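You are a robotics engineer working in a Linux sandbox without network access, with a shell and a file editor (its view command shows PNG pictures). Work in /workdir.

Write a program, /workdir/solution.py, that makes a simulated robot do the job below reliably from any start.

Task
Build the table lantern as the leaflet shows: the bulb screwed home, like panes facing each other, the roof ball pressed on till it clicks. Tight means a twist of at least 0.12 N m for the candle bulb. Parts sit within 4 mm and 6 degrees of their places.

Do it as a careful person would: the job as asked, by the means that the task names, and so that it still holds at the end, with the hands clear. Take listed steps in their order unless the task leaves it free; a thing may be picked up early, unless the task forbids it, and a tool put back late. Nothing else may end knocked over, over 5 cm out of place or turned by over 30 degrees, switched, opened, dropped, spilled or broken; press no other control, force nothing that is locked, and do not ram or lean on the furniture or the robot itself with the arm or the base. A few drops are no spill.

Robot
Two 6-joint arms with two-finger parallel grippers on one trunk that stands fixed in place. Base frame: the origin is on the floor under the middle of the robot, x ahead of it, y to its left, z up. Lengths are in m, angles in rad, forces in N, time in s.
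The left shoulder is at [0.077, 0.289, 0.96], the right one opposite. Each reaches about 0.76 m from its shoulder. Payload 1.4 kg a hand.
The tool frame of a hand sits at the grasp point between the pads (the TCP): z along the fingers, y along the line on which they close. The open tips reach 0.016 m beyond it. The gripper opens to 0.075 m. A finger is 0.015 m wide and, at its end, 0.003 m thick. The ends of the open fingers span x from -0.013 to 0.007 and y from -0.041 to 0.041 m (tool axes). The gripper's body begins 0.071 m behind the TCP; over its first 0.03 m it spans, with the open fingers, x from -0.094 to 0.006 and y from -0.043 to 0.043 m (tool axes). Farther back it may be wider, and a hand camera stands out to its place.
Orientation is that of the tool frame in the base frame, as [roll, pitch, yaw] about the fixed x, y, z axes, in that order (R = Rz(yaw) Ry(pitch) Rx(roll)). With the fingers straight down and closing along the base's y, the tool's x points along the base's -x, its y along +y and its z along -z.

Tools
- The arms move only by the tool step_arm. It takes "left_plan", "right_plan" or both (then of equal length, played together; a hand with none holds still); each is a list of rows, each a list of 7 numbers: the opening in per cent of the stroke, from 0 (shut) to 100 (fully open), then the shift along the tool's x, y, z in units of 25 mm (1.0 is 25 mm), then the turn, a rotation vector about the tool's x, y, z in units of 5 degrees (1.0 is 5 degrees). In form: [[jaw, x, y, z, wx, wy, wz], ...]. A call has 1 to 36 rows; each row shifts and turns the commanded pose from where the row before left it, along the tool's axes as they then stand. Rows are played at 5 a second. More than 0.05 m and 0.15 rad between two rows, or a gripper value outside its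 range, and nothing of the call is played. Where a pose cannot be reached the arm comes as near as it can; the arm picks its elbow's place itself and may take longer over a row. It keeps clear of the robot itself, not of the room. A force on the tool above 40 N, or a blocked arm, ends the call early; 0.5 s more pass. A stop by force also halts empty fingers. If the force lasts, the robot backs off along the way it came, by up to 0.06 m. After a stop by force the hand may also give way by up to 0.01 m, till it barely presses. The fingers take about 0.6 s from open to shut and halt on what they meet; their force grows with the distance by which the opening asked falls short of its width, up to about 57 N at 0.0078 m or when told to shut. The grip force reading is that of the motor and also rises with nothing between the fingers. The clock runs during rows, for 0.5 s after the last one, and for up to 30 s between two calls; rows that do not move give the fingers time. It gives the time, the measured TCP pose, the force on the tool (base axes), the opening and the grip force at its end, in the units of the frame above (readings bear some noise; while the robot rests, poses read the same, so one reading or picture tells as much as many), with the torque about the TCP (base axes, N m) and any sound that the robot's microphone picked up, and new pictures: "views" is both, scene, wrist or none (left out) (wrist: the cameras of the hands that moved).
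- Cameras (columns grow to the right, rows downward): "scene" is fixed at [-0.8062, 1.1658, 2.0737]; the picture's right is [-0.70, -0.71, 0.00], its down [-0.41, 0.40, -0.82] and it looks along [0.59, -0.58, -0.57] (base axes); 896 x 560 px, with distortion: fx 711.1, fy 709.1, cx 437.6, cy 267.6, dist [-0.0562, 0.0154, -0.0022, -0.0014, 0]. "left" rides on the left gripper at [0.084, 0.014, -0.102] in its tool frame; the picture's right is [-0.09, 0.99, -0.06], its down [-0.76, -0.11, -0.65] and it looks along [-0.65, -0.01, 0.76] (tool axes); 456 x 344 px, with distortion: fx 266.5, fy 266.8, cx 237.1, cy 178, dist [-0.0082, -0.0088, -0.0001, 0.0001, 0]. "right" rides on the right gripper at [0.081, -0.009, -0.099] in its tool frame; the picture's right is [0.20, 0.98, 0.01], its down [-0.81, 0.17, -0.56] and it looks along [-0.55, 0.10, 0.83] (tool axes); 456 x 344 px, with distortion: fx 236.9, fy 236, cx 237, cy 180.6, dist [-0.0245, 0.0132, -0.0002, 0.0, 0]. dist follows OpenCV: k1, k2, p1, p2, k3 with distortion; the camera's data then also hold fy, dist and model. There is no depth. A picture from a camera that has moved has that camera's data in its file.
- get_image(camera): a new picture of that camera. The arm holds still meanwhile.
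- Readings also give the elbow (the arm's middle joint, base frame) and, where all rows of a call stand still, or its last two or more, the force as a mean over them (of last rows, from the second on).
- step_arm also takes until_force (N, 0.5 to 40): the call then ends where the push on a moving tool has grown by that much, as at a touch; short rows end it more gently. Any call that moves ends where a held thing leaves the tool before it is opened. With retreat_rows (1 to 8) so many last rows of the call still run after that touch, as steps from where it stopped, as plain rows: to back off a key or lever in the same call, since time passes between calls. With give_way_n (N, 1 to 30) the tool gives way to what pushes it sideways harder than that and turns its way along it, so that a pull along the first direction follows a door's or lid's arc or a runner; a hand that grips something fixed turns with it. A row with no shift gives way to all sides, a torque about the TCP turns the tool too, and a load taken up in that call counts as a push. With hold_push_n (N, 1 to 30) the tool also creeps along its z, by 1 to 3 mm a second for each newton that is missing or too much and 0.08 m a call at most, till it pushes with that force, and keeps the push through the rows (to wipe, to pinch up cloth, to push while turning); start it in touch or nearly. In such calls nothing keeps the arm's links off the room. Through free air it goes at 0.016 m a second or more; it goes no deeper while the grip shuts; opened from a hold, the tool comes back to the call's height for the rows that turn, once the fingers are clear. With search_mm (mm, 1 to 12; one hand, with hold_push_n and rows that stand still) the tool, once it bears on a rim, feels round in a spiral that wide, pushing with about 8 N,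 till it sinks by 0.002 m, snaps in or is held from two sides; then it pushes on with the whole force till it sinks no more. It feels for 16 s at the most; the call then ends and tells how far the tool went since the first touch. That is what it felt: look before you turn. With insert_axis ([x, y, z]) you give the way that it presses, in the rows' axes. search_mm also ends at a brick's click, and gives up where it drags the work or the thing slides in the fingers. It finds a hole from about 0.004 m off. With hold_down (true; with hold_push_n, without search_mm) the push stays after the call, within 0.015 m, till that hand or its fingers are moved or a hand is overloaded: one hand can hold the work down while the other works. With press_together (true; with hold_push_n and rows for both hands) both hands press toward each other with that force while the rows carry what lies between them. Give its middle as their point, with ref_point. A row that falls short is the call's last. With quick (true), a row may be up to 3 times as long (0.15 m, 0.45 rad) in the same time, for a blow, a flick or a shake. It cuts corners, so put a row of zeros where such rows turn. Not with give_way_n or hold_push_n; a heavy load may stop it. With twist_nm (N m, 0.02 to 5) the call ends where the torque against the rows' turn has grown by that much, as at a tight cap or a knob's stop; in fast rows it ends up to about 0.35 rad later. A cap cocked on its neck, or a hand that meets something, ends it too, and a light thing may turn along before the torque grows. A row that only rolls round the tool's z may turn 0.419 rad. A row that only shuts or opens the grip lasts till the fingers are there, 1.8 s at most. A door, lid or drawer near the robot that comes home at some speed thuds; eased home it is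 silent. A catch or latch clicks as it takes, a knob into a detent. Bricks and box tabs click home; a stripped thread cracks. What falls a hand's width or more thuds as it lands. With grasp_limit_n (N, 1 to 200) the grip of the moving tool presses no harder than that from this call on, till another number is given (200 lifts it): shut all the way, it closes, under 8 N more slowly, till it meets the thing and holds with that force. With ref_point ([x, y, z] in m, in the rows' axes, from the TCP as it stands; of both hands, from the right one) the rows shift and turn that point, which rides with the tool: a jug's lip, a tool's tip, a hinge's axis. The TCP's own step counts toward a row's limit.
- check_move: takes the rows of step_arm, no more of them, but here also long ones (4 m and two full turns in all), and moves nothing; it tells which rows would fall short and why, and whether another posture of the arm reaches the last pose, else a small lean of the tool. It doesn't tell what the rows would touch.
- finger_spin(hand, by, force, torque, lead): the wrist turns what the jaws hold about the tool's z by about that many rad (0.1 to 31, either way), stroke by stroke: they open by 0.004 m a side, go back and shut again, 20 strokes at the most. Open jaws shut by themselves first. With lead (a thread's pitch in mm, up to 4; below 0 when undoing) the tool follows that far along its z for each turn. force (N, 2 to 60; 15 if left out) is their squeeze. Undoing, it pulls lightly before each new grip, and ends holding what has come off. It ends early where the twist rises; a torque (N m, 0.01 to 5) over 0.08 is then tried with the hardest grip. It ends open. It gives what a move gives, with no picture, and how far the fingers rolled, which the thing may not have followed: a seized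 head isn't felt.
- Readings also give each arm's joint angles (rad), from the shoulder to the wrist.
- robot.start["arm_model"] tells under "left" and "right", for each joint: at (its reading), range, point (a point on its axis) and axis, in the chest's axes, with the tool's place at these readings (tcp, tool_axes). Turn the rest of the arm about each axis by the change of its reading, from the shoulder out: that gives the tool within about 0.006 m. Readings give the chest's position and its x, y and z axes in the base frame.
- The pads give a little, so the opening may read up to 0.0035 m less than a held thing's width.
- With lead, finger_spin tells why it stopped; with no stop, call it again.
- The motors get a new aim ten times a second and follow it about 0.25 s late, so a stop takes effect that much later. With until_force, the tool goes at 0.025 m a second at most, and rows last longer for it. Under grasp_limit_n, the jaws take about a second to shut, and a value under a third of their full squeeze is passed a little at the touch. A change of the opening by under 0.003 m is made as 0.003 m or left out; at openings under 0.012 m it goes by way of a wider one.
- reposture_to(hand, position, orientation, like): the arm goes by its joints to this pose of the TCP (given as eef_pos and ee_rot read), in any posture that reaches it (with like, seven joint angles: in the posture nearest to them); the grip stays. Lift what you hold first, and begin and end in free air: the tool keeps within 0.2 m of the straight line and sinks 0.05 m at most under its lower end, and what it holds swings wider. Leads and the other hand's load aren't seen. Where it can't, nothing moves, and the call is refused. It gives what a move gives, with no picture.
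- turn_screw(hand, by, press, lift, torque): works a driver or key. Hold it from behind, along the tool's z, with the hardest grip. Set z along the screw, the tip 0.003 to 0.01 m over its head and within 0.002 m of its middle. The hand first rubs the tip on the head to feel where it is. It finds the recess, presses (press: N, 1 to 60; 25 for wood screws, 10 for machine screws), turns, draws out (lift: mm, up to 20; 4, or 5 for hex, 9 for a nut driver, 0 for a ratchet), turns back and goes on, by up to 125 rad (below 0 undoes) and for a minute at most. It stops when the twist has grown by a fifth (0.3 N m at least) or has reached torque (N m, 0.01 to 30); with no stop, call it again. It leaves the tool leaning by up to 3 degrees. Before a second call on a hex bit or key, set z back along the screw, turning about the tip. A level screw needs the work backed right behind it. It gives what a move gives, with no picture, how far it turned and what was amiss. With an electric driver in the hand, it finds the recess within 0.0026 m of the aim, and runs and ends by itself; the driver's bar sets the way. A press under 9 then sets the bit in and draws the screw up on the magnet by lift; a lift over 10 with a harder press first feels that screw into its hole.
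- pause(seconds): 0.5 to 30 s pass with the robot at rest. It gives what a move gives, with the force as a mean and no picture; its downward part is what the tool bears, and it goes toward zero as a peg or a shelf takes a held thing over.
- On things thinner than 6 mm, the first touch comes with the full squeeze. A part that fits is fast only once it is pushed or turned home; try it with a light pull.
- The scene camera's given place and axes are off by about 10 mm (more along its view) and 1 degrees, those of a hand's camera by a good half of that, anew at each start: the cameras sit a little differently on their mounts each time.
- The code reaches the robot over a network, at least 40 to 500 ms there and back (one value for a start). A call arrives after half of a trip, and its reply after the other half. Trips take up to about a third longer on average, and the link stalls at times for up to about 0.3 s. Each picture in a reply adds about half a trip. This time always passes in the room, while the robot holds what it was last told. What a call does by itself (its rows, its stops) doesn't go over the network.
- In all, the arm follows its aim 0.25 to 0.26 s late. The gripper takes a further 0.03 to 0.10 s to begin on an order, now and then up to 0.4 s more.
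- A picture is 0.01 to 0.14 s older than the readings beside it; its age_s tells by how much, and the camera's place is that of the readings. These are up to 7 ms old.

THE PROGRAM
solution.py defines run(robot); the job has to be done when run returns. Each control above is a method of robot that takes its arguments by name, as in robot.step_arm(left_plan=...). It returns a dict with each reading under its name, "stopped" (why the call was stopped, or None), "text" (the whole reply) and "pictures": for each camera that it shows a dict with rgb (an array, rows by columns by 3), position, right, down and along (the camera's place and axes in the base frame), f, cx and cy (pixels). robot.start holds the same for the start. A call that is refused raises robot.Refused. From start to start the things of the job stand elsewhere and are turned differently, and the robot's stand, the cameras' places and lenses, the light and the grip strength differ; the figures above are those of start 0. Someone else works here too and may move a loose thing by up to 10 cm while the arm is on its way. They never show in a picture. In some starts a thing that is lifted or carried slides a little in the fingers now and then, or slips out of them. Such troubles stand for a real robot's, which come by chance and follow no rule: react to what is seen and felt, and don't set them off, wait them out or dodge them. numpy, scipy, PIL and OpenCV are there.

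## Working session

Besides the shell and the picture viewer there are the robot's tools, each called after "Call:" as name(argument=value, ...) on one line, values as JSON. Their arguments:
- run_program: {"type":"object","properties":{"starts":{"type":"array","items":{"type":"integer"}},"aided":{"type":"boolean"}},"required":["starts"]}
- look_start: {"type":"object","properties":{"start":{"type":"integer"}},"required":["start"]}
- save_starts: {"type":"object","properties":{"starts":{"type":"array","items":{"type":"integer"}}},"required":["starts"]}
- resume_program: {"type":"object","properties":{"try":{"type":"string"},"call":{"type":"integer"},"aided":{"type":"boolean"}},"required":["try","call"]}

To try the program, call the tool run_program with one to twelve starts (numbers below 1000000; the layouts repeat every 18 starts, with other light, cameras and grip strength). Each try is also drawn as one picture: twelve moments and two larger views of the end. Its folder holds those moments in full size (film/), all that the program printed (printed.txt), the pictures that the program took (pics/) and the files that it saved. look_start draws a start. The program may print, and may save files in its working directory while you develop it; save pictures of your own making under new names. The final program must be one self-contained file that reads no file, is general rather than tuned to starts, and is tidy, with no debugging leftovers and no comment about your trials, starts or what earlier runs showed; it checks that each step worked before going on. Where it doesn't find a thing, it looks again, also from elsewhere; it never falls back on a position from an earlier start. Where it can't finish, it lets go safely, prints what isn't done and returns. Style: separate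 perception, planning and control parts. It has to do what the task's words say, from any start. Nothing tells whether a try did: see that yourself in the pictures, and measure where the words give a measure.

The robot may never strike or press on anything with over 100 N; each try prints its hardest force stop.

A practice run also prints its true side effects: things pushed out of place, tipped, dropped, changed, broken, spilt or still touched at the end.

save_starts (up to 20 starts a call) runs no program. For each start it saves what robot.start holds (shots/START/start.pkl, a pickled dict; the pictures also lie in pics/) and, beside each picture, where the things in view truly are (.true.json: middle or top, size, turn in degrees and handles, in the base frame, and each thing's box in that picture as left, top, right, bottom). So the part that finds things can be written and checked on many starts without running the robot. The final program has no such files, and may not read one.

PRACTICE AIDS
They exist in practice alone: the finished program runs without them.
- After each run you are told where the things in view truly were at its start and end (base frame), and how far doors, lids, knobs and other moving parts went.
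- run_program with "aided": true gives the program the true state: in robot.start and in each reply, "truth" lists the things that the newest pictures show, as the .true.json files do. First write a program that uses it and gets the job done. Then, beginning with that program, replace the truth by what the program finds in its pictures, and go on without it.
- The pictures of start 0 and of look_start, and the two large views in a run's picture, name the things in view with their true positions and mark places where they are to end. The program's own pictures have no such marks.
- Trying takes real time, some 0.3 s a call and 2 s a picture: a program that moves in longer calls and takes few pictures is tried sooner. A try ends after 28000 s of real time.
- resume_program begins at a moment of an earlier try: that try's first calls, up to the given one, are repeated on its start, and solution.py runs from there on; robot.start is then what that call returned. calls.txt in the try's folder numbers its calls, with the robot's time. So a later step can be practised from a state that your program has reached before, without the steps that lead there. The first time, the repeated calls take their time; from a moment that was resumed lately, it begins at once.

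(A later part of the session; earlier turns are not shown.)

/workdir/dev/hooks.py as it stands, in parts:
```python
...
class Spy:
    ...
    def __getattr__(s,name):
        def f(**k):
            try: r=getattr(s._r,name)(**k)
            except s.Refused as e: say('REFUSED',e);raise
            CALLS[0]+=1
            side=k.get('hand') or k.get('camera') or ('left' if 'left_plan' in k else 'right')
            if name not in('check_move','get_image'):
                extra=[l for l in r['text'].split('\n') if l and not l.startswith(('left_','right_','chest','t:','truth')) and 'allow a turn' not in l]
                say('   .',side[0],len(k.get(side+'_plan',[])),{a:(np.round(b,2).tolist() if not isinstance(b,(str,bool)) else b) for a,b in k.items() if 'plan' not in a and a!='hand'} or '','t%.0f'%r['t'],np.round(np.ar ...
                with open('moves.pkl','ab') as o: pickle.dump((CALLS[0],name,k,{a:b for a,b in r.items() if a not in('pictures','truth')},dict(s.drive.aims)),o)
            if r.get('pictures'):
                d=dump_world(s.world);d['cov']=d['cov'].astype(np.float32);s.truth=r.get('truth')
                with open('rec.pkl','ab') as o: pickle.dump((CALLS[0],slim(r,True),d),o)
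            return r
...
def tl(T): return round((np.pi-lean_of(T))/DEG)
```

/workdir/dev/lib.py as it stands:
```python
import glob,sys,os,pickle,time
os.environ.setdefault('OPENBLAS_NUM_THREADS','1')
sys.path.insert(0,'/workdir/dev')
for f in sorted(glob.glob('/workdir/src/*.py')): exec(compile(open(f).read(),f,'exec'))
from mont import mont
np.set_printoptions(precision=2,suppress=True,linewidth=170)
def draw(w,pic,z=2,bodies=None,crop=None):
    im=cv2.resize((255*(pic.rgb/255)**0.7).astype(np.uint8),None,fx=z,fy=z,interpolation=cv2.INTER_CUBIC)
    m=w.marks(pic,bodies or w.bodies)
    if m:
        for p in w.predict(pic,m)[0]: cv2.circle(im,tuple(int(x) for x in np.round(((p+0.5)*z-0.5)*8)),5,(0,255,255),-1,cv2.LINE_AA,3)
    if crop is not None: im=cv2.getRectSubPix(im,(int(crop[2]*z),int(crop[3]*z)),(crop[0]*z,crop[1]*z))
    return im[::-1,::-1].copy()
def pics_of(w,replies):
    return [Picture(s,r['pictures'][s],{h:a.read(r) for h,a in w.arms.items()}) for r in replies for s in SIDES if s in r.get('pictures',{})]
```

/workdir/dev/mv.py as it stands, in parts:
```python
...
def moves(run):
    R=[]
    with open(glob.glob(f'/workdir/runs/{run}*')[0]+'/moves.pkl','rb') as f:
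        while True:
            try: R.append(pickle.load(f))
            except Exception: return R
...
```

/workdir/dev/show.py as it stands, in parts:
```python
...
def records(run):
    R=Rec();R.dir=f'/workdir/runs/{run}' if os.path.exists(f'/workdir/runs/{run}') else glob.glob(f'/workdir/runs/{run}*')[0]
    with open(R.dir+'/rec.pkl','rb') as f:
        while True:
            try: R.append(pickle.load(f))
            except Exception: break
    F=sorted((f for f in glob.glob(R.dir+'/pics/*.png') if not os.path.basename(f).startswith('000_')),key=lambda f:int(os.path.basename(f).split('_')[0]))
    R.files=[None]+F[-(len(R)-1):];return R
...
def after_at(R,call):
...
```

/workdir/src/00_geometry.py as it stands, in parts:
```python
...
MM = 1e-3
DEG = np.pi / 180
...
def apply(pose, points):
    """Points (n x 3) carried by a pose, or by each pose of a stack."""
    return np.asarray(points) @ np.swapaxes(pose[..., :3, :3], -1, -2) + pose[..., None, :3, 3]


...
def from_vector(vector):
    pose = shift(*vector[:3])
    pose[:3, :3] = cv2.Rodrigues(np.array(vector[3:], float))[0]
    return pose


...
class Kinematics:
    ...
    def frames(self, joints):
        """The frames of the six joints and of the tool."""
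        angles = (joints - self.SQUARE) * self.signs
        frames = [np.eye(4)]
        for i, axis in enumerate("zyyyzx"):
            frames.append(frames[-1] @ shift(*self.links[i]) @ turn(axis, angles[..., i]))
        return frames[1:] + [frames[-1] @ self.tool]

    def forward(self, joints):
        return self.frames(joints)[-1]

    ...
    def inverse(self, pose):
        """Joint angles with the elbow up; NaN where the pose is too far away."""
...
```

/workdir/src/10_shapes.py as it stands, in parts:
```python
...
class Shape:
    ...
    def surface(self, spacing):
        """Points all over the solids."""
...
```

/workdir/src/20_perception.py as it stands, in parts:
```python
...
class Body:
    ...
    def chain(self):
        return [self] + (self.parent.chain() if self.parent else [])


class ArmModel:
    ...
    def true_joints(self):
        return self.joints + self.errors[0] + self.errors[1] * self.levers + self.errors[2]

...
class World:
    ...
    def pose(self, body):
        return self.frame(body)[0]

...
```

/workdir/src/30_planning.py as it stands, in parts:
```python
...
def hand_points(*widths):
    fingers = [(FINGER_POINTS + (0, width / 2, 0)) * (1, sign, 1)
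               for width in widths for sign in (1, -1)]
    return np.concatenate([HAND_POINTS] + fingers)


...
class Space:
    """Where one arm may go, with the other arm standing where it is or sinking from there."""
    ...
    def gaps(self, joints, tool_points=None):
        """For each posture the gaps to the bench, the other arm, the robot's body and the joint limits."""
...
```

View /workdir/dev/a.png

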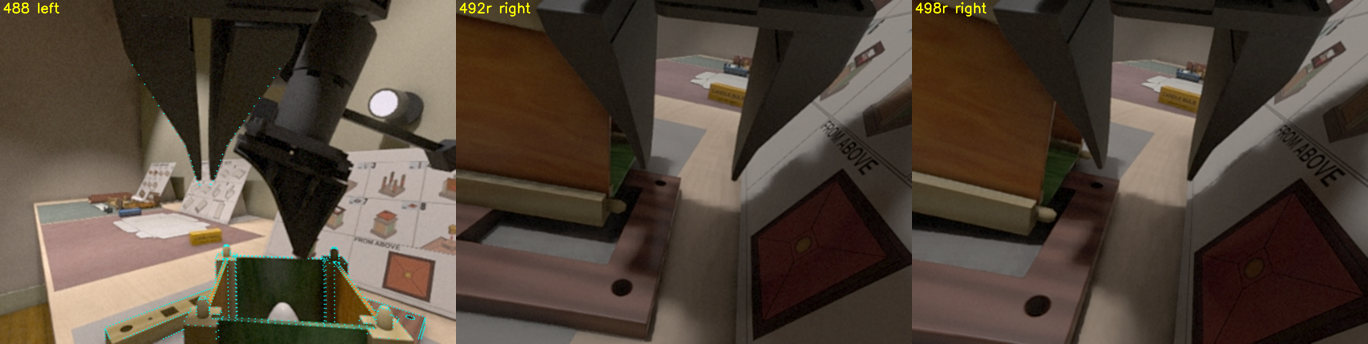

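```bash
cd /workdir/dev && cat spy.py | head -70; cat mv.py; grep -n "hand\"\|camera mount\|finger" ../src/10_shapes.py; sed -n '/def build_shapes/,/return/p' ../src/10_shapes.py | head -5
```

```text
NAMES={'plinth':'lantern plinth','post':'grooved post','pane':'lantern pane','frame':'top frame','roof':'copper roof','ball':'roof ball','bulb':'candle bulb'}
def after(cls,name,note,before=None):
    old=getattr(cls,name)
    def new(self,*a,**k):
        if before: before(self,*a,**k)
        r=old(self,*a,**k)
        if note: note(self,r,*a,**k)
        return r
    setattr(cls,name,new)
def truth_of(robot,w,b):
    T=[t for t in robot.truth or [] if t['name']==NAMES.get(b.kind) and 'centre' in t]
    c=apply(w.pose(b),[(np.concatenate(b.shape.corners).max(0)+np.concatenate(b.shape.corners).min(0))/2*w.scale])[0]
    if not T: return ''
    t=min(T,key=lambda t:norm(t['centre']-c));return 'TRUTH %s est-true %s yaw %s tilt %s'%(t['centre'],np.round((c-t['centre'])*1e3),t.get('yaw'),t.get('tilt'))
_observe=observe
def observe(w,p,focus=()):
    old={b:b.local for b in focus};m=_observe(w,p,focus)
    with open('aft.pkl','ab') as o: pickle.dump((CALLS[0],dict(dump_world(w),cov=None)),o)
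    say('look',p.side[0],'scen %.2f/%d'%pooled([v for b,v in m.items() if b not in focus]),*['%s %.2f/%d d%s'%(b.kind,*m[b],vec(w.metric(invert(old[b])@b.local) if b.parent.in_kit else invert(old[b])@b.local)) for b in focus],*['LOST:'+b.kind for b in w.bodies if b.lost and len(w.ground)]);return m
_choose=Search.choose
def choose(self,body,poses,*a,**k):
    self.notes=[];r=_choose(self,body,poses,*a,**k)
    if 'rack' not in body.parent.kind or body.origin: say('choose',body.kind,*self.notes,'->',round(r,1),vec(self.world.pose(body)))
    return r
Search.choose=choose
after(Search,'fit',lambda s,r,*a,**k:s.__dict__.setdefault('notes',[]).append('%.2f'%r[0]))
after(Handling,'reach_around',lambda s,r,b,side,g,*a:say('grasp err',vec(invert(pose_to_grasp(s.world,b)@g.pose)@s.drive.tool(side)),truth_of(s.drive.robot,s.world,b)),
      lambda s,b,side,g,*a:say('REACH',b.kind,side,'cost %.1f'%g.cost,vec(g.pose),'tilt',tl(s.world.pose(b)@g.pose),'w %.1f'%(g.width*1e3)))
after(Handling,'check_hold',lambda s,r,b,*a:say('in hand',vec(b.local@b.grasp.pose)))
after(Handling,'place',lambda s,r,b,seat,*a:say('lowered',vec(invert(s.world.pose_on(*seat[:2]))@s.world.pose(b))),lambda s,b,seat,*a:say('PLACE',b.kind,'on',seat.parent.kind,vec(s.world.pose_on(*seat[:2]))))
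after(Handling,'thread',lambda s,r,b,at,*a:say('threaded',vec(invert(at(0))@s.world.pose(b)),b.grooves if b.kind=='post' else ''))
after(Handling,'sits',lambda s,r,b,seat,*a:say('SITS',b.kind,r,vec(invert(s.world.pose_on(*seat[:2]))@s.world.pose(b)),truth_of(s.drive.robot,s.world,b)))
after(Lookout,'survey',lambda s,r:say('scale %.3f'%(s.world.scale*1e3),*[a.errors[0]/DEG for a in s.world.arms.values()],[p.colour for p in s.world.all('pane')]))
_sb=Setback.__init__
def sb(self,*a): say('SETBACK',*a);_sb(self,*a)
Setback.__init__=sb
def checkpoint(job,name,step):
    d=job.drive;names=[n for n,_ in Job.steps(job)]+[name];i=names.index(name)
    pickle.dump(dict(call=CALLS[0],t=d.reply['t'],step=i,start=job.first,world=dump_world(job.world),drive={k:v for k,v in d.__dict__.items() if k not in('robot','world','reply')}),open('ck%d.pkl'%i,'wb'));say('STEP',i,name,'cpu %.0f'%time.process_time())
after(Job,'persist',None,checkpoint)
def run(robot):
    spy=Spy(robot);c=None
    if CK and robot.start['t']>0:
        c=min([pickle.loads(zlib.decompress(base64.b64decode(k))) for k in CK],key=lambda c:abs(c['t']-robot.start['t']));spy.start=c['start'];CALLS[0]=c['call']
    job=Job(spy);job.first=slim(spy.start)
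    steps=list(job.steps())
    if c:
        job.world.__dict__.update(load_world(c['start'],c['world']).__dict__);job.drive.__dict__.update(c['drive']);job.drive.reply=robot.start
    job.steps=lambda:steps[c['step'] if c else 0:LAST]
    spy.world=job.world;spy.drive=job.drive
    with open('rec.pkl','wb') as o: pickle.dump((CALLS[0],job.first,dump_world(job.world)),o)
    try: job.run()
    except Exception: say(traceback.format_exc());print('CRASH')
after(Drive,'send',None,lambda s,side,aims,**k:say('POKE') if sys._getframe(2).f_code.co_name=='stroke' and sys._getframe(2).f_locals['bottom']<0 else None)
import sys
from lib import *
def moves(run):
    R=[]
    with open(glob.glob(f'/workdir/runs/{run}*')[0]+'/moves.pkl','rb') as f:
        while True:
            try: R.append(pickle.load(f))
            except Exception: return R
if __name__=='__main__':
    R=moves(sys.argv[1]);a,b=int(sys.argv[2]),int(sys.argv[3]);s=sys.argv[4];q0=None
    for (c,n,k,r,_),(_,_,_,_,aim) in zip(R,R[1:]):
        if a<=c<=b:
            q=np.delete(r[s+'_joint angles'],2);p=np.array(r[s+'_eef_pos'])
            if q0 is None: q0,p0=q,p
            print(c,np.round((aim[s]-q0)*1e3).astype(int),np.round((q-q0)*1e3).astype(int),(p-p0)*1e3,r[s+'_ft_force'])
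206:def finger_shape(sign):
207:    """One finger in the tool's axes, with its pad at y = 0."""
233:    "hand": Shape().block((-94, 6), (-43, 43), (-97, -66)).block((-76, -12), (-32, 32), (-200, -97)),
234:    "camera mount": Shape().block((64, 110), (-30, 30), (-135, -88)).block((0, 64), (-15, 15), (-130, -102)),
235:    "finger+": finger_shape(1),
236:    "finger-": finger_shape(-1),
```

```bash
cd /workdir && sed -n 125,244p src/10_shapes.py
```

```text
    def outline(self, eye):
        """Points, steps and weights of the edges that face an eye at this point."""
        view = unit(eye - self.edges[:, :3])
        facing = np.maximum((view * self.edges[:, 6:9]).sum(1), (view * self.edges[:, 9:12]).sum(1))
        rows = [self.edges[facing > 0.05][:, [0, 1, 2, 3, 4, 5, 12]]]
        radius, height, out, up = self.rings.T
        cosine = (out * radius + up * (height - eye[2])) / (out * norm(eye[:2]) + 1e-9)
        for sign in (1, -1) if len(self.rings) else ():
            angle = np.arctan2(eye[1], eye[0]) + sign * np.arccos(np.clip(cosine, -1, 1))
            spoke = np.c_[np.cos(angle), np.sin(angle)]
            points = np.c_[spoke * radius[:, None], height]
            steps = 2.5 * unit(np.cross(np.c_[spoke * out[:, None], up], points - eye))
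            contour = np.c_[points, steps, np.ones(len(points))][abs(cosine) < 1]
            rows.append(thinned(contour, 3))
        rows = np.concatenate(rows)
        return rows[:, :3], rows[:, 3:6], rows[:, 6]

    def hides(self, points, eye, grown):
        """Which points lie behind the solids, grown by a margin, as seen from the eye."""
        hidden = np.zeros(len(points), bool)
        rays = unit(points - eye)
        for planes, corners in zip(self.solids, self.corners):
            middle = corners.mean(0)
            reach = norm(corners - middle, axis=1).max() + 2 * abs(grown)
            near = np.flatnonzero((rays @ (middle - eye)) ** 2 > norm(middle - eye) ** 2 - reach ** 2)
            at_point = points[near] @ planes[:, :3].T + planes[:, 3] - grown
            at_eye = planes[:, :3] @ eye + planes[:, 3] - grown
            crossing = at_point / (at_point - at_eye + 1e-12)
            enters = np.where(at_point > 0, np.where(at_eye > 0, 2, crossing), 0).max(1)
            leaves = np.where((at_point <= 0) & (at_eye > 0), crossing, 1).min(1)
            hidden[near] |= enters < leaves
        return hidden


def plinth_shape():
    shape = Shape().prism(PLINTH_HALF - 0.3, 0, PLINTH_TOP - 0.35)
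    for corner in CORNERS * POST_SPAN:
        shape.square(10.9, PLINTH_TOP - 0.2, corner, 1.5)
    shape.lathe([(15, PLINTH_TOP), (15, HOLDER_TOP)])
    return shape.circle(15, HOLDER_TOP - 0.4).circle(7.3, HOLDER_TOP - 0.4)


def post_shape(grooved):
    """The grooves run down the faces toward -x and -y."""
    half, top = POST_HALF - 0.15, POST_BODY - 0.2
    shape = Shape().prism(half, 0.2, top, weights=(1.5, 1.5))
    for (out, along), sign in itertools.product((-np.eye(3)[:2], -np.eye(3)[1::-1]), (1, -1)):
        lip = out * half + along * sign * GROOVE_HALF
        root = out * GROOVE_FLOOR + along * sign * GROOVE_HALF
        shape.edge(lip, lip + top * UP, out, out, 0.7 * grooved)
        shape.edge(lip + top * UP, root + top * UP, UP, UP, grooved)
    return shape.lathe([(4, POST_BODY), (4, 141), (2, POST_LENGTH)]).circle(2, POST_LENGTH)


def frame_shape():
    shape = Shape().prism(FRAME_HALF - 0.25, 0.2, FRAME_HEIGHT - 0.2, fill=False)
    shape.square(FRAME_INNER, FRAME_HEIGHT - 0.2).square(FRAME_INNER, 0.2, weight=0.4)
    for sign in (1, -1):
        bar, length = (sign * FRAME_INNER, sign * FRAME_HALF), (-FRAME_HALF, FRAME_HALF)
        shape.block(bar, length, (0, FRAME_HEIGHT)).block(length, bar, (0, FRAME_HEIGHT))
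    for corner in CORNERS * POST_SPAN:
        shape.circle(5.05, FRAME_HEIGHT, corner)
    return shape


def roof_shape():
    shape = Shape().prism(ROOF_HALF, ROOF_EAVE - 0.5, ROOF_EAVE + 1.5, weights=(0.7, 0.7))
    shape.prism(ROOF_HALF, ROOF_EAVE + 1.5, VENT_FOOT, VENT_HALF - 0.2, weights=(0, 0.3))
    shape.prism(VENT_HALF - 0.1, VENT_FOOT, VENT_TOP, weights=(0, 1))
    shape.block((-39, 39), (-39, 39), (0, ROOF_EAVE))
    return shape.lathe([(2.7, VENT_TOP), (2.7, PIN_TOP - 1.5), (1, PIN_TOP)])


def bulb_shape():
    """The tip's outline is left out, as a shadow across the tip looks just like it."""
    shape = Shape().lathe([(2.5, 0.5), (6.2, 5), (6.2, 19)]).lathe([(8.5, 21), (9, 27)])
    shape.dome(16.73, 55.8, 88.5, 27, taper=0.2)
    shape.rings = shape.rings[shape.rings[:, 1] < 72]
    return shape


def finger_shape(sign):
    """One finger in the tool's axes, with its pad at y = 0."""
    sections = np.array([(16, -7, 1.7), (-11, -28, 6.2), (-42, -60, 18.7), (-54, -88, 23.5),
                         (-72, -94, 24)])
    shape = Shape()
    for pair in zip(sections, sections[1:]):
        shape.solid([(x, y, z) for z, back, thick in pair
                     for x in (5, back) for y in (0, sign * thick)])
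    rim = [(5, 0, 16)] + [(5, sign * thick, z) for z, _, thick in sections[:4]]
    for start, end in zip(rim, rim[1:]):
        shape.edge(start, end, (1, 0, 0), (1, 0, 0))
    return shape


SHAPES = {
    "plinth": plinth_shape(),
    "post": post_shape(grooved=True),
    "plain post": post_shape(grooved=False),
    "frame": frame_shape(),
    "roof": roof_shape(),
    "pane": Shape().prism((PANE_HALF, 1.5), 0, PANE_HEIGHT, weights=(1, 1)),
    "bulb": bulb_shape(),
    "ball": Shape().lathe([(COLLAR_RADIUS, 0), (COLLAR_RADIUS, 9)]).circle(COLLAR_RADIUS, 0, facing=-1)
                   .dome(9.4, 18.3, 27.9, 11.2, taper=-0.22),
    "lantern": Shape().prism(PLINTH_HALF, 0, 170).prism(PLINTH_HALF, 170, 220, VENT_HALF),
    "post rack": Shape().prism((128.7, 19.9), 0, RACK_TOP - 0.5, middle=(-29.2, 0)),
    "pane rack": Shape().prism((77.8, 54.8), 0, RACK_TOP - 0.4),
    "hand": Shape().block((-94, 6), (-43, 43), (-97, -66)).block((-76, -12), (-32, 32), (-200, -97)),
    "camera mount": Shape().block((64, 110), (-30, 30), (-135, -88)).block((0, 64), (-15, 15), (-130, -102)),
    "finger+": finger_shape(1),
    "finger-": finger_shape(-1),
    "camera": Shape(),
    "table": Shape(),
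}


def period_of(kind):
    """The least turn on the table after which a thing looks the same."""
    return {"plinth": 1, "frame": 1, "roof": 1, "pane": 2, "pane rack": 2}.get(kind, 4) * QUARTER
```

```bash
cd /workdir/dev && cat > path.py <<'E'
"""python path.py run lookcall call... : commanded paths against the world after lookcall"""
from show import *
from mv import moves
R=records(sys.argv[1]);w,_,_=after_at(R,int(sys.argv[2]));M={m[0]:m for m in moves(sys.argv[1])}
def path_of(c):
    _,n,k,r,aims=M[c];side='left' if 'left_plan' in k else 'right';a=w.arms[side];T=a.kinematics.forward(aims[side]);Q=[aims[side]]
    for row in k[side+'_plan']:
        T=T@from_vector(np.array(row[1:])*np.repeat([25*MM,5*DEG],3));Q.append(a.kinematics.inverse(T))
    return side,np.array(Q)
if __name__=='__main__':
  for c in map(int,sys.argv[3:]):
    side,Q=path_of(c);a=w.arms[side];off=a.true_joints()-a.joints;Q=Q+off
    S=Space(w,side);G=S.gaps(Q)
    things=[b for b in w.bodies if w.table in b.chain() and b.shape.corners]
    pts=np.concatenate([apply(w.pose(b),b.shape.surface(5)*w.scale) for b in things]);tree=cKDTree(pts)
    print('call',c,side)
    for q,g in zip(Q,G):
        F=a.kinematics.frames(q);hp=hand_points(a.width);d,i=tree.query(apply(F[-1],hp));j=d.argmin()
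        print(np.round(q,2),np.round(F[-1][:3,3]*1e3),'tilt',tl(F[-1]),'gap',np.round(g*1e3),'hand %.0f'%(d[j]*1e3),np.round(hp[j]*1e3),np.round(pts[i[j]]*1e3),'j4,j5',[round(tree.query(F[k][:3,3])[0]*1e3) for k in (3,4)])
E
python path.py 029_start30 488 489 490 491
```

```text
call 489 left
[1.03 0.15 1.8  0.63 2.29 0.83] [338.  -1. 982.] tilt 50 gap [24. 30. 30. 30.] hand 78 [ 5.  2. 16.] [359.   5. 891.] j4,j5 [327, 261]
[1.03 0.15 1.8  0.63 2.28 0.82] [339.   1. 983.] tilt 50 gap [24. 30. 30. 30.] hand 79 [ 5.  2. 16.] [359.   5. 891.] j4,j5 [328, 261]
[1.02 0.14 1.8  0.64 2.27 0.81] [340.   4. 983.] tilt 49 gap [24. 30. 30. 30.] hand 79 [ 5.  2. 16.] [359.   5. 891.] j4,j5 [329, 262]
[1.   0.14 1.8  0.65 2.26 0.8 ] [344.   9. 983.] tilt 49 gap [24. 30. 30. 30.] hand 79 [ 5. -2. 16.] [359.   5. 891.] j4,j5 [328, 260]
[0.98 0.14 1.8  0.66 2.25 0.79] [348.  16. 984.] tilt 48 gap [24. 30. 30. 30.] hand 79 [ 5. -2. 16.] [359.   5. 891.] j4,j5 [328, 259]
[0.96 0.14 1.79 0.67 2.24 0.78] [352.  22. 984.] tilt 48 gap [24. 30. 30. 30.] hand 80 [ 5. -2. 16.] [359.   5. 891.] j4,j5 [328, 258]
[0.93 0.13 1.79 0.68 2.23 0.76] [356.  29. 985.] tilt 47 gap [24. 30. 30. 30.] hand 83 [ 5. -2. 16.] [359.   5. 891.] j4,j5 [328, 258]
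[0.91 0.13 1.79 0.69 2.21 0.75] [361.  37. 985.] tilt 47 gap [24. 30. 30. 30.] hand 86 [ 5. -2. 16.] [359.   5. 891.] j4,j5 [329, 258]
[0.88 0.13 1.78 0.7  2.2  0.73] [366.  46. 986.] tilt 46 gap [24. 30. 30. 30.] hand 90 [ 5. -2. 16.] [359.   5. 891.] j4,j5 [329, 258]
[0.85 0.12 1.78 0.71 2.19 0.72] [370.  54. 986.] tilt 45 gap [24. 30. 30. 30.] hand 96 [ 5. -2. 16.] [359.   5. 891.] j4,j5 [331, 258]
[0.82 0.12 1.77 0.73 2.17 0.7 ] [375.  64. 987.] tilt 44 gap [24. 30. 30. 30.] hand 103 [ 5. -2. 16.] [359.   5. 891.] j4,j5 [332, 259]
[0.79 0.12 1.77 0.74 2.15 0.68] [379.  74. 988.] tilt 43 gap [24. 30. 30. 30.] hand 110 [ 5. -2. 16.] [359.   5. 891.] j4,j5 [334, 261]
[0.76 0.11 1.76 0.76 2.14 0.66] [383.  85. 989.] tilt 42 gap [24. 30. 30. 30.] hand 119 [ 5. -2. 16.] [359.   5. 891.] j4,j5 [337, 264]
[0.73 0.11 1.76 0.77 2.12 0.64] [387.  96. 990.] tilt 42 gap [24. 30. 30. 30.] hand 128 [ 5. -2. 16.] [359.   5. 891.] j4,j5 [340, 267]
[0.69 0.11 1.75 0.79 2.1  0.62] [391. 107. 991.] tilt 41 gap [24. 30. 30. 30.] hand 138 [ 5. -6.  5.] [359.   5. 891.] j4,j5 [343, 271]
[0.65 0.1  1.74 0.81 2.08 0.6 ] [394. 119. 992.] tilt 40 gap [24. 30. 30. 30.] hand 148 [ 5. -6.  5.] [359.   5. 891.] j4,j5 [347, 275]
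[0.62 0.1  1.74 0.82 2.06 0.58] [397. 131. 993.] tilt 39 gap [24. 30. 30. 30.] hand 158 [ 5. -6.  5.] [359.   5. 891.] j4,j5 [352, 280]
[0.58 0.09 1.73 0.84 2.04 0.55] [400. 143. 995.] tilt 38 gap [24. 30. 30. 30.] hand 166 [110. -30. -88.] [352.  16. 880.] j4,j5 [357, 286]
[0.54 0.09 1.73 0.86 2.02 0.53] [402. 156. 996.] tilt 37 gap [24. 30. 30. 30.] hand 172 [110. -30. -88.] [352.  16. 880.] j4,j5 [363, 293]
[0.5  0.09 1.72 0.88 2.   0.51] [404. 169. 997.] tilt 36 gap [24. 30. 30. 30.] hand 180 [110. -30. -88.] [352.  16. 880.] j4,j5 [369, 300]
[0.46 0.08 1.71 0.89 1.98 0.48] [405. 182. 999.] tilt 34 gap [24. 30. 30. 30.] hand 189 [110. -30. -88.] [352.  16. 880.] j4,j5 [376, 308]
[0.42 0.08 1.71 0.91 1.96 0.46] [ 405.  195. 1000.] tilt 33 gap [24. 30. 30. 30.] hand 198 [110. -30. -88.] [352.  16. 880.] j4,j5 [383, 317]
[0.38 0.07 1.7  0.93 1.94 0.44] [ 405.  207. 1002.] tilt 32 gap [24. 30. 30. 30.] hand 208 [110. -30. -88.] [352.  16. 880.] j4,j5 [390, 325]
[0.34 0.07 1.69 0.95 1.92 0.41] [ 405.  220. 1004.] tilt 31 gap [24. 30. 30. 30.] hand 218 [110. -30. -88.] [352.  16. 880.] j4,j5 [398, 335]
call 490 left
[0.34 0.07 1.69 0.95 1.92 0.41] [ 405.  220. 1004.] tilt 31 gap [24. 30. 30. 30.] hand 218 [110. -30. -88.] [352.  16. 880.] j4,j5 [398, 335]
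[0.3  0.06 1.69 0.97 1.9  0.39] [ 404.  233. 1006.] tilt 30 gap [24. 30. 30. 30.] hand 229 [110. -30. -88.] [352.  16. 880.] j4,j5 [406, 344]
[0.26 0.06 1.68 0.99 1.88 0.37] [ 403.  245. 1007.] tilt 29 gap [24. 30. 30. 30.] hand 239 [110. -30. -88.] [352.  16. 880.] j4,j5 [415, 354]
[0.22 0.06 1.67 1.   1.86 0.34] [ 401.  257. 1009.] tilt 28 gap [24. 30. 30. 30.] hand 250 [110. -30. -88.] [352.  16. 880.] j4,j5 [423, 364]
[0.18 0.05 1.67 1.02 1.84 0.32] [ 399.  269. 1011.] tilt 27 gap [24. 30. 30. 30.] hand 261 [110. -30. -88.] [352.  16. 880.] j4,j5 [432, 374]
[0.14 0.05 1.66 1.04 1.82 0.29] [ 396.  280. 1013.] tilt 26 gap [24. 30. 30. 30.] hand 271 [110. -30. -88.] [352.  16. 880.] j4,j5 [440, 384]
[0.1  0.04 1.65 1.06 1.8  0.27] [ 393.  291. 1015.] tilt 25 gap [24. 30. 30. 30.] hand 282 [110. -30. -88.] [352.  16. 880.] j4,j5 [449, 393]
[0.07 0.04 1.65 1.08 1.78 0.25] [ 390.  302. 1017.] tilt 24 gap [24. 30. 30. 30.] hand 292 [110. -30. -88.] [352.  16. 880.] j4,j5 [457, 403]
[0.03 0.04 1.64 1.09 1.76 0.23] [ 386.  312. 1019.] tilt 24 gap [24. 30. 30. 30.] hand 302 [110. -30. -88.] [352.  16. 880.] j4,j5 [466, 413]
[-0.01  0.03  1.64  1.11  1.74  0.21] [ 383.  322. 1020.] tilt 23 gap [24. 30. 30. 30.] hand 311 [110. -30. -88.] [352.  16. 880.] j4,j5 [474, 422]
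[-0.04  0.03  1.63  1.13  1.72  0.19] [ 379.  331. 1022.] tilt 22 gap [24. 30. 30. 30.] hand 321 [110. -30. -88.] [352.  16. 880.] j4,j5 [482, 431]
[-0.08  0.02  1.63  1.14  1.7   0.17] [ 375.  339. 1024.] tilt 21 gap [24. 30. 30. 30.] hand 330 [110. -30. -88.] [352.  16. 880.] j4,j5 [490, 440]
[-0.11  0.02  1.62  1.16  1.69  0.15] [ 371.  347. 1026.] tilt 21 gap [24. 30. 30. 30.] hand 338 [110. -30. -88.] [352.  16. 880.] j4,j5 [497, 448]
[-0.14  0.02  1.62  1.17  1.67  0.13] [ 367.  354. 1028.] tilt 20 gap [24. 30. 30. 30.] hand 346 [110. -30. -88.] [352.  16. 880.] j4,j5 [504, 456]
[-0.17  0.01  1.61  1.18  1.66  0.11] [ 363.  361. 1029.] tilt 20 gap [24. 30. 30. 30.] hand 354 [110. -30. -88.] [352.  16. 880.] j4,j5 [511, 464]
[-0.2   0.01  1.61  1.2   1.64  0.09] [ 359.  368. 1031.] tilt 19 gap [24. 30. 30. 30.] hand 361 [110. -30. -88.] [352.  16. 880.] j4,j5 [518, 471]
[-0.23  0.01  1.6   1.21  1.63  0.08] [ 355.  374. 1033.] tilt 19 gap [24. 30. 30. 30.] hand 368 [110. -30. -88.] [352.  16. 880.] j4,j5 [524, 477]
[-0.25  0.01  1.6   1.22  1.61  0.06] [ 351.  379. 1034.] tilt 18 gap [24. 30. 30. 30.] hand 374 [110. -30. -88.] [352.  16. 880.] j4,j5 [530, 483]
[-0.27  0.    1.59  1.23  1.6   0.05] [ 347.  384. 1035.] tilt 18 gap [24. 30. 30. 30.] hand 380 [110. -30. -88.] [352.  16. 880.] j4,j5 [535, 489]
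[-0.3   0.    1.59  1.24  1.59  0.04] [ 344.  388. 1037.] tilt 18 gap [24. 30. 30. 30.] hand 385 [110. -30. -88.] [352.  16. 880.] j4,j5 [540, 494]
[-0.32 -0.    1.59  1.25  1.58  0.02] [ 341.  392. 1038.] tilt 17 gap [24. 30. 30. 30.] hand 390 [110. -30. -88.] [352.  16. 880.] j4,j5 [544, 499]
[-0.33 -0.    1.58  1.26  1.57  0.01] [ 338.  396. 1039.] tilt 17 gap [24. 30. 30. 30.] hand 394 [110. -30. -88.] [352.  16. 880.] j4,j5 [548, 503]
[-0.35 -0.01  1.58  1.27  1.56  0.  ] [ 335.  399. 1040.] tilt 17 gap [24. 30. 30. 30.] hand 398 [110. -30. -88.] [352.  16. 880.] j4,j5 [552, 507]
[-0.35 -0.01  1.58  1.27  1.56  0.  ] [ 335.  399. 1040.] tilt 17 gap [24. 30. 30. 30.] hand 398 [110. -30. -88.] [352.  16. 880.] j4,j5 [552, 507]
call 491 right
[ 0.44  0.47  1.54  0.83  1.26 -0.81] [440. -99. 903.] tilt 25 gap [ 8. 30. 30. 30.] hand 13 [ 5.  7. 16.] [439. -98. 875.] j4,j5 [255, 183]
[ 0.43  0.49  1.54  0.82  1.26 -0.8 ] [ 443. -102.  898.] tilt 24 gap [ 2. 30. 30. 30.] hand 6 [ 5.  7. 16.] [439. -98. 875.] j4,j5 [249, 178]
[ 0.42  0.5   1.54  0.81  1.26 -0.8 ] [ 446. -106.  892.] tilt 24 gap [ 0. 30. 30. 30.] hand 3 [ 3.  7. 16.] [439. -98. 875.] j4,j5 [244, 173]
[ 0.4   0.52  1.53  0.8   1.27 -0.79] [ 453. -112.  889.] tilt 24 gap [ 4. 30. 30. 30.] hand 8 [ 5. 11.  5.] [ 439. -117.  878.] j4,j5 [241, 171]
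[ 0.38  0.53  1.52  0.79  1.27 -0.78] [ 460. -119.  885.] tilt 24 gap [ 4. 30. 30. 30.] hand 8 [ 5. 11.  5.] [ 441. -118.  878.] j4,j5 [238, 168]
[ 0.36  0.55  1.51  0.78  1.28 -0.77] [ 468. -127.  881.] tilt 24 gap [ 8. 30. 30. 30.] hand 16 [ 5. 12. -3.] [ 439. -125.  878.] j4,j5 [235, 166]
[ 0.33  0.57  1.5   0.77  1.28 -0.76] [ 476. -136.  877.] tilt 24 gap [14. 30. 30. 30.] hand 25 [  5.  17. -19.] [ 436. -134.  878.] j4,j5 [232, 165]
[ 0.31  0.59  1.49  0.75  1.28 -0.75] [ 485. -146.  871.] tilt 24 gap [24. 30. 30. 30.] hand 33 [  5.  19. -25.] [ 436. -136.  878.] j4,j5 [229, 164]
[ 0.28  0.61  1.48  0.74  1.28 -0.74] [ 495. -157.  866.] tilt 24 gap [24. 30. 30. 30.] hand 43 [  5.  21. -31.] [ 436. -136.  878.] j4,j5 [227, 165]
[ 0.25  0.64  1.47  0.72  1.29 -0.72] [ 504. -170.  860.] tilt 24 gap [24. 30. 30. 30.] hand 54 [  1.  24. -38.] [ 436. -136.  878.] j4,j5 [226, 166]
[ 0.21  0.66  1.45  0.71  1.29 -0.71] [ 512. -183.  854.] tilt 24 gap [24. 30. 30. 30.] hand 62 [-13.  43. -66.] [ 436. -136.  878.] j4,j5 [225, 170]
[ 0.18  0.68  1.44  0.69  1.29 -0.7 ] [ 521. -196.  848.] tilt 24 gap [24. 30. 30. 30.] hand 71 [-13.  43. -66.] [ 436. -136.  878.] j4,j5 [226, 174]
[ 0.15  0.71  1.43  0.68  1.29 -0.69] [ 528. -209.  841.] tilt 25 gap [24. 30. 30. 30.] hand 81 [-13.  43. -66.] [ 436. -136.  878.] j4,j5 [227, 179]
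[ 0.12  0.73  1.42  0.66  1.3  -0.67] [ 535. -223.  835.] tilt 25 gap [24. 30. 30. 30.] hand 81 [ 5.  7. 16.] [ 515. -194.  742.] j4,j5 [230, 184]
[ 0.09  0.75  1.4   0.65  1.3  -0.66] [ 541. -236.  829.] tilt 25 gap [24. 30. 30. 30.] hand 76 [ 5. -7. 16.] [ 561. -260.  741.] j4,j5 [233, 190]
[ 0.07  0.77  1.39  0.63  1.3  -0.65] [ 547. -248.  824.] tilt 25 gap [24. 30. 30. 30.] hand 67 [ 5. -7. 16.] [ 561. -260.  741.] j4,j5 [236, 196]
[ 0.05  0.79  1.38  0.62  1.3  -0.64] [ 551. -259.  819.] tilt 25 gap [24. 30. 30. 30.] hand 61 [ 5. -7. 16.] [ 559. -265.  742.] j4,j5 [240, 202]
[ 0.03  0.8   1.38  0.61  1.31 -0.63] [ 554. -269.  815.] tilt 25 gap [24. 30. 30. 30.] hand 57 [ 5. -7. 16.] [ 558. -272.  742.] j4,j5 [242, 208]
[ 0.01  0.81  1.37  0.6   1.31 -0.63] [ 557. -278.  811.] tilt 25 gap [24. 30. 30. 30.] hand 53 [ 5.  7. 16.] [ 555. -268.  742.] j4,j5 [245, 213]
[-0.01  0.82  1.36  0.6   1.31 -0.62] [ 559. -284.  808.] tilt 25 gap [24. 30. 30. 30.] hand 50 [ 5.  7. 16.] [ 558. -279.  742.] j4,j5 [248, 217]
[-0.01  0.84  1.38  0.58  1.31 -0.62] [ 556. -284.  798.] tilt 25 gap [24. 30. 30. 30.] hand 40 [ 5.  7. 16.] [ 551. -278.  742.] j4,j5 [241, 212]
[-0.01  0.85  1.4   0.54  1.31 -0.62] [ 556. -284.  787.] tilt 25 gap [24. 30. 30. 30.] hand 29 [ 5.  7. 16.] [ 551. -278.  742.] j4,j5 [234, 208]
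[-0.01  0.87  1.4   0.52  1.31 -0.62] [ 556. -284.  780.] tilt 25 gap [14. 30. 30. 30.] hand 22 [ 5.  7. 16.] [ 551. -278.  742.] j4,j5 [229, 205]
[-0.01  0.87  1.4   0.52  1.31 -0.62] [ 556. -284.  780.] tilt 25 gap [14. 30. 30. 30.] hand 22 [ 5.  7. 16.] [ 551. -278.  742.] j4,j5 [229, 205]
```

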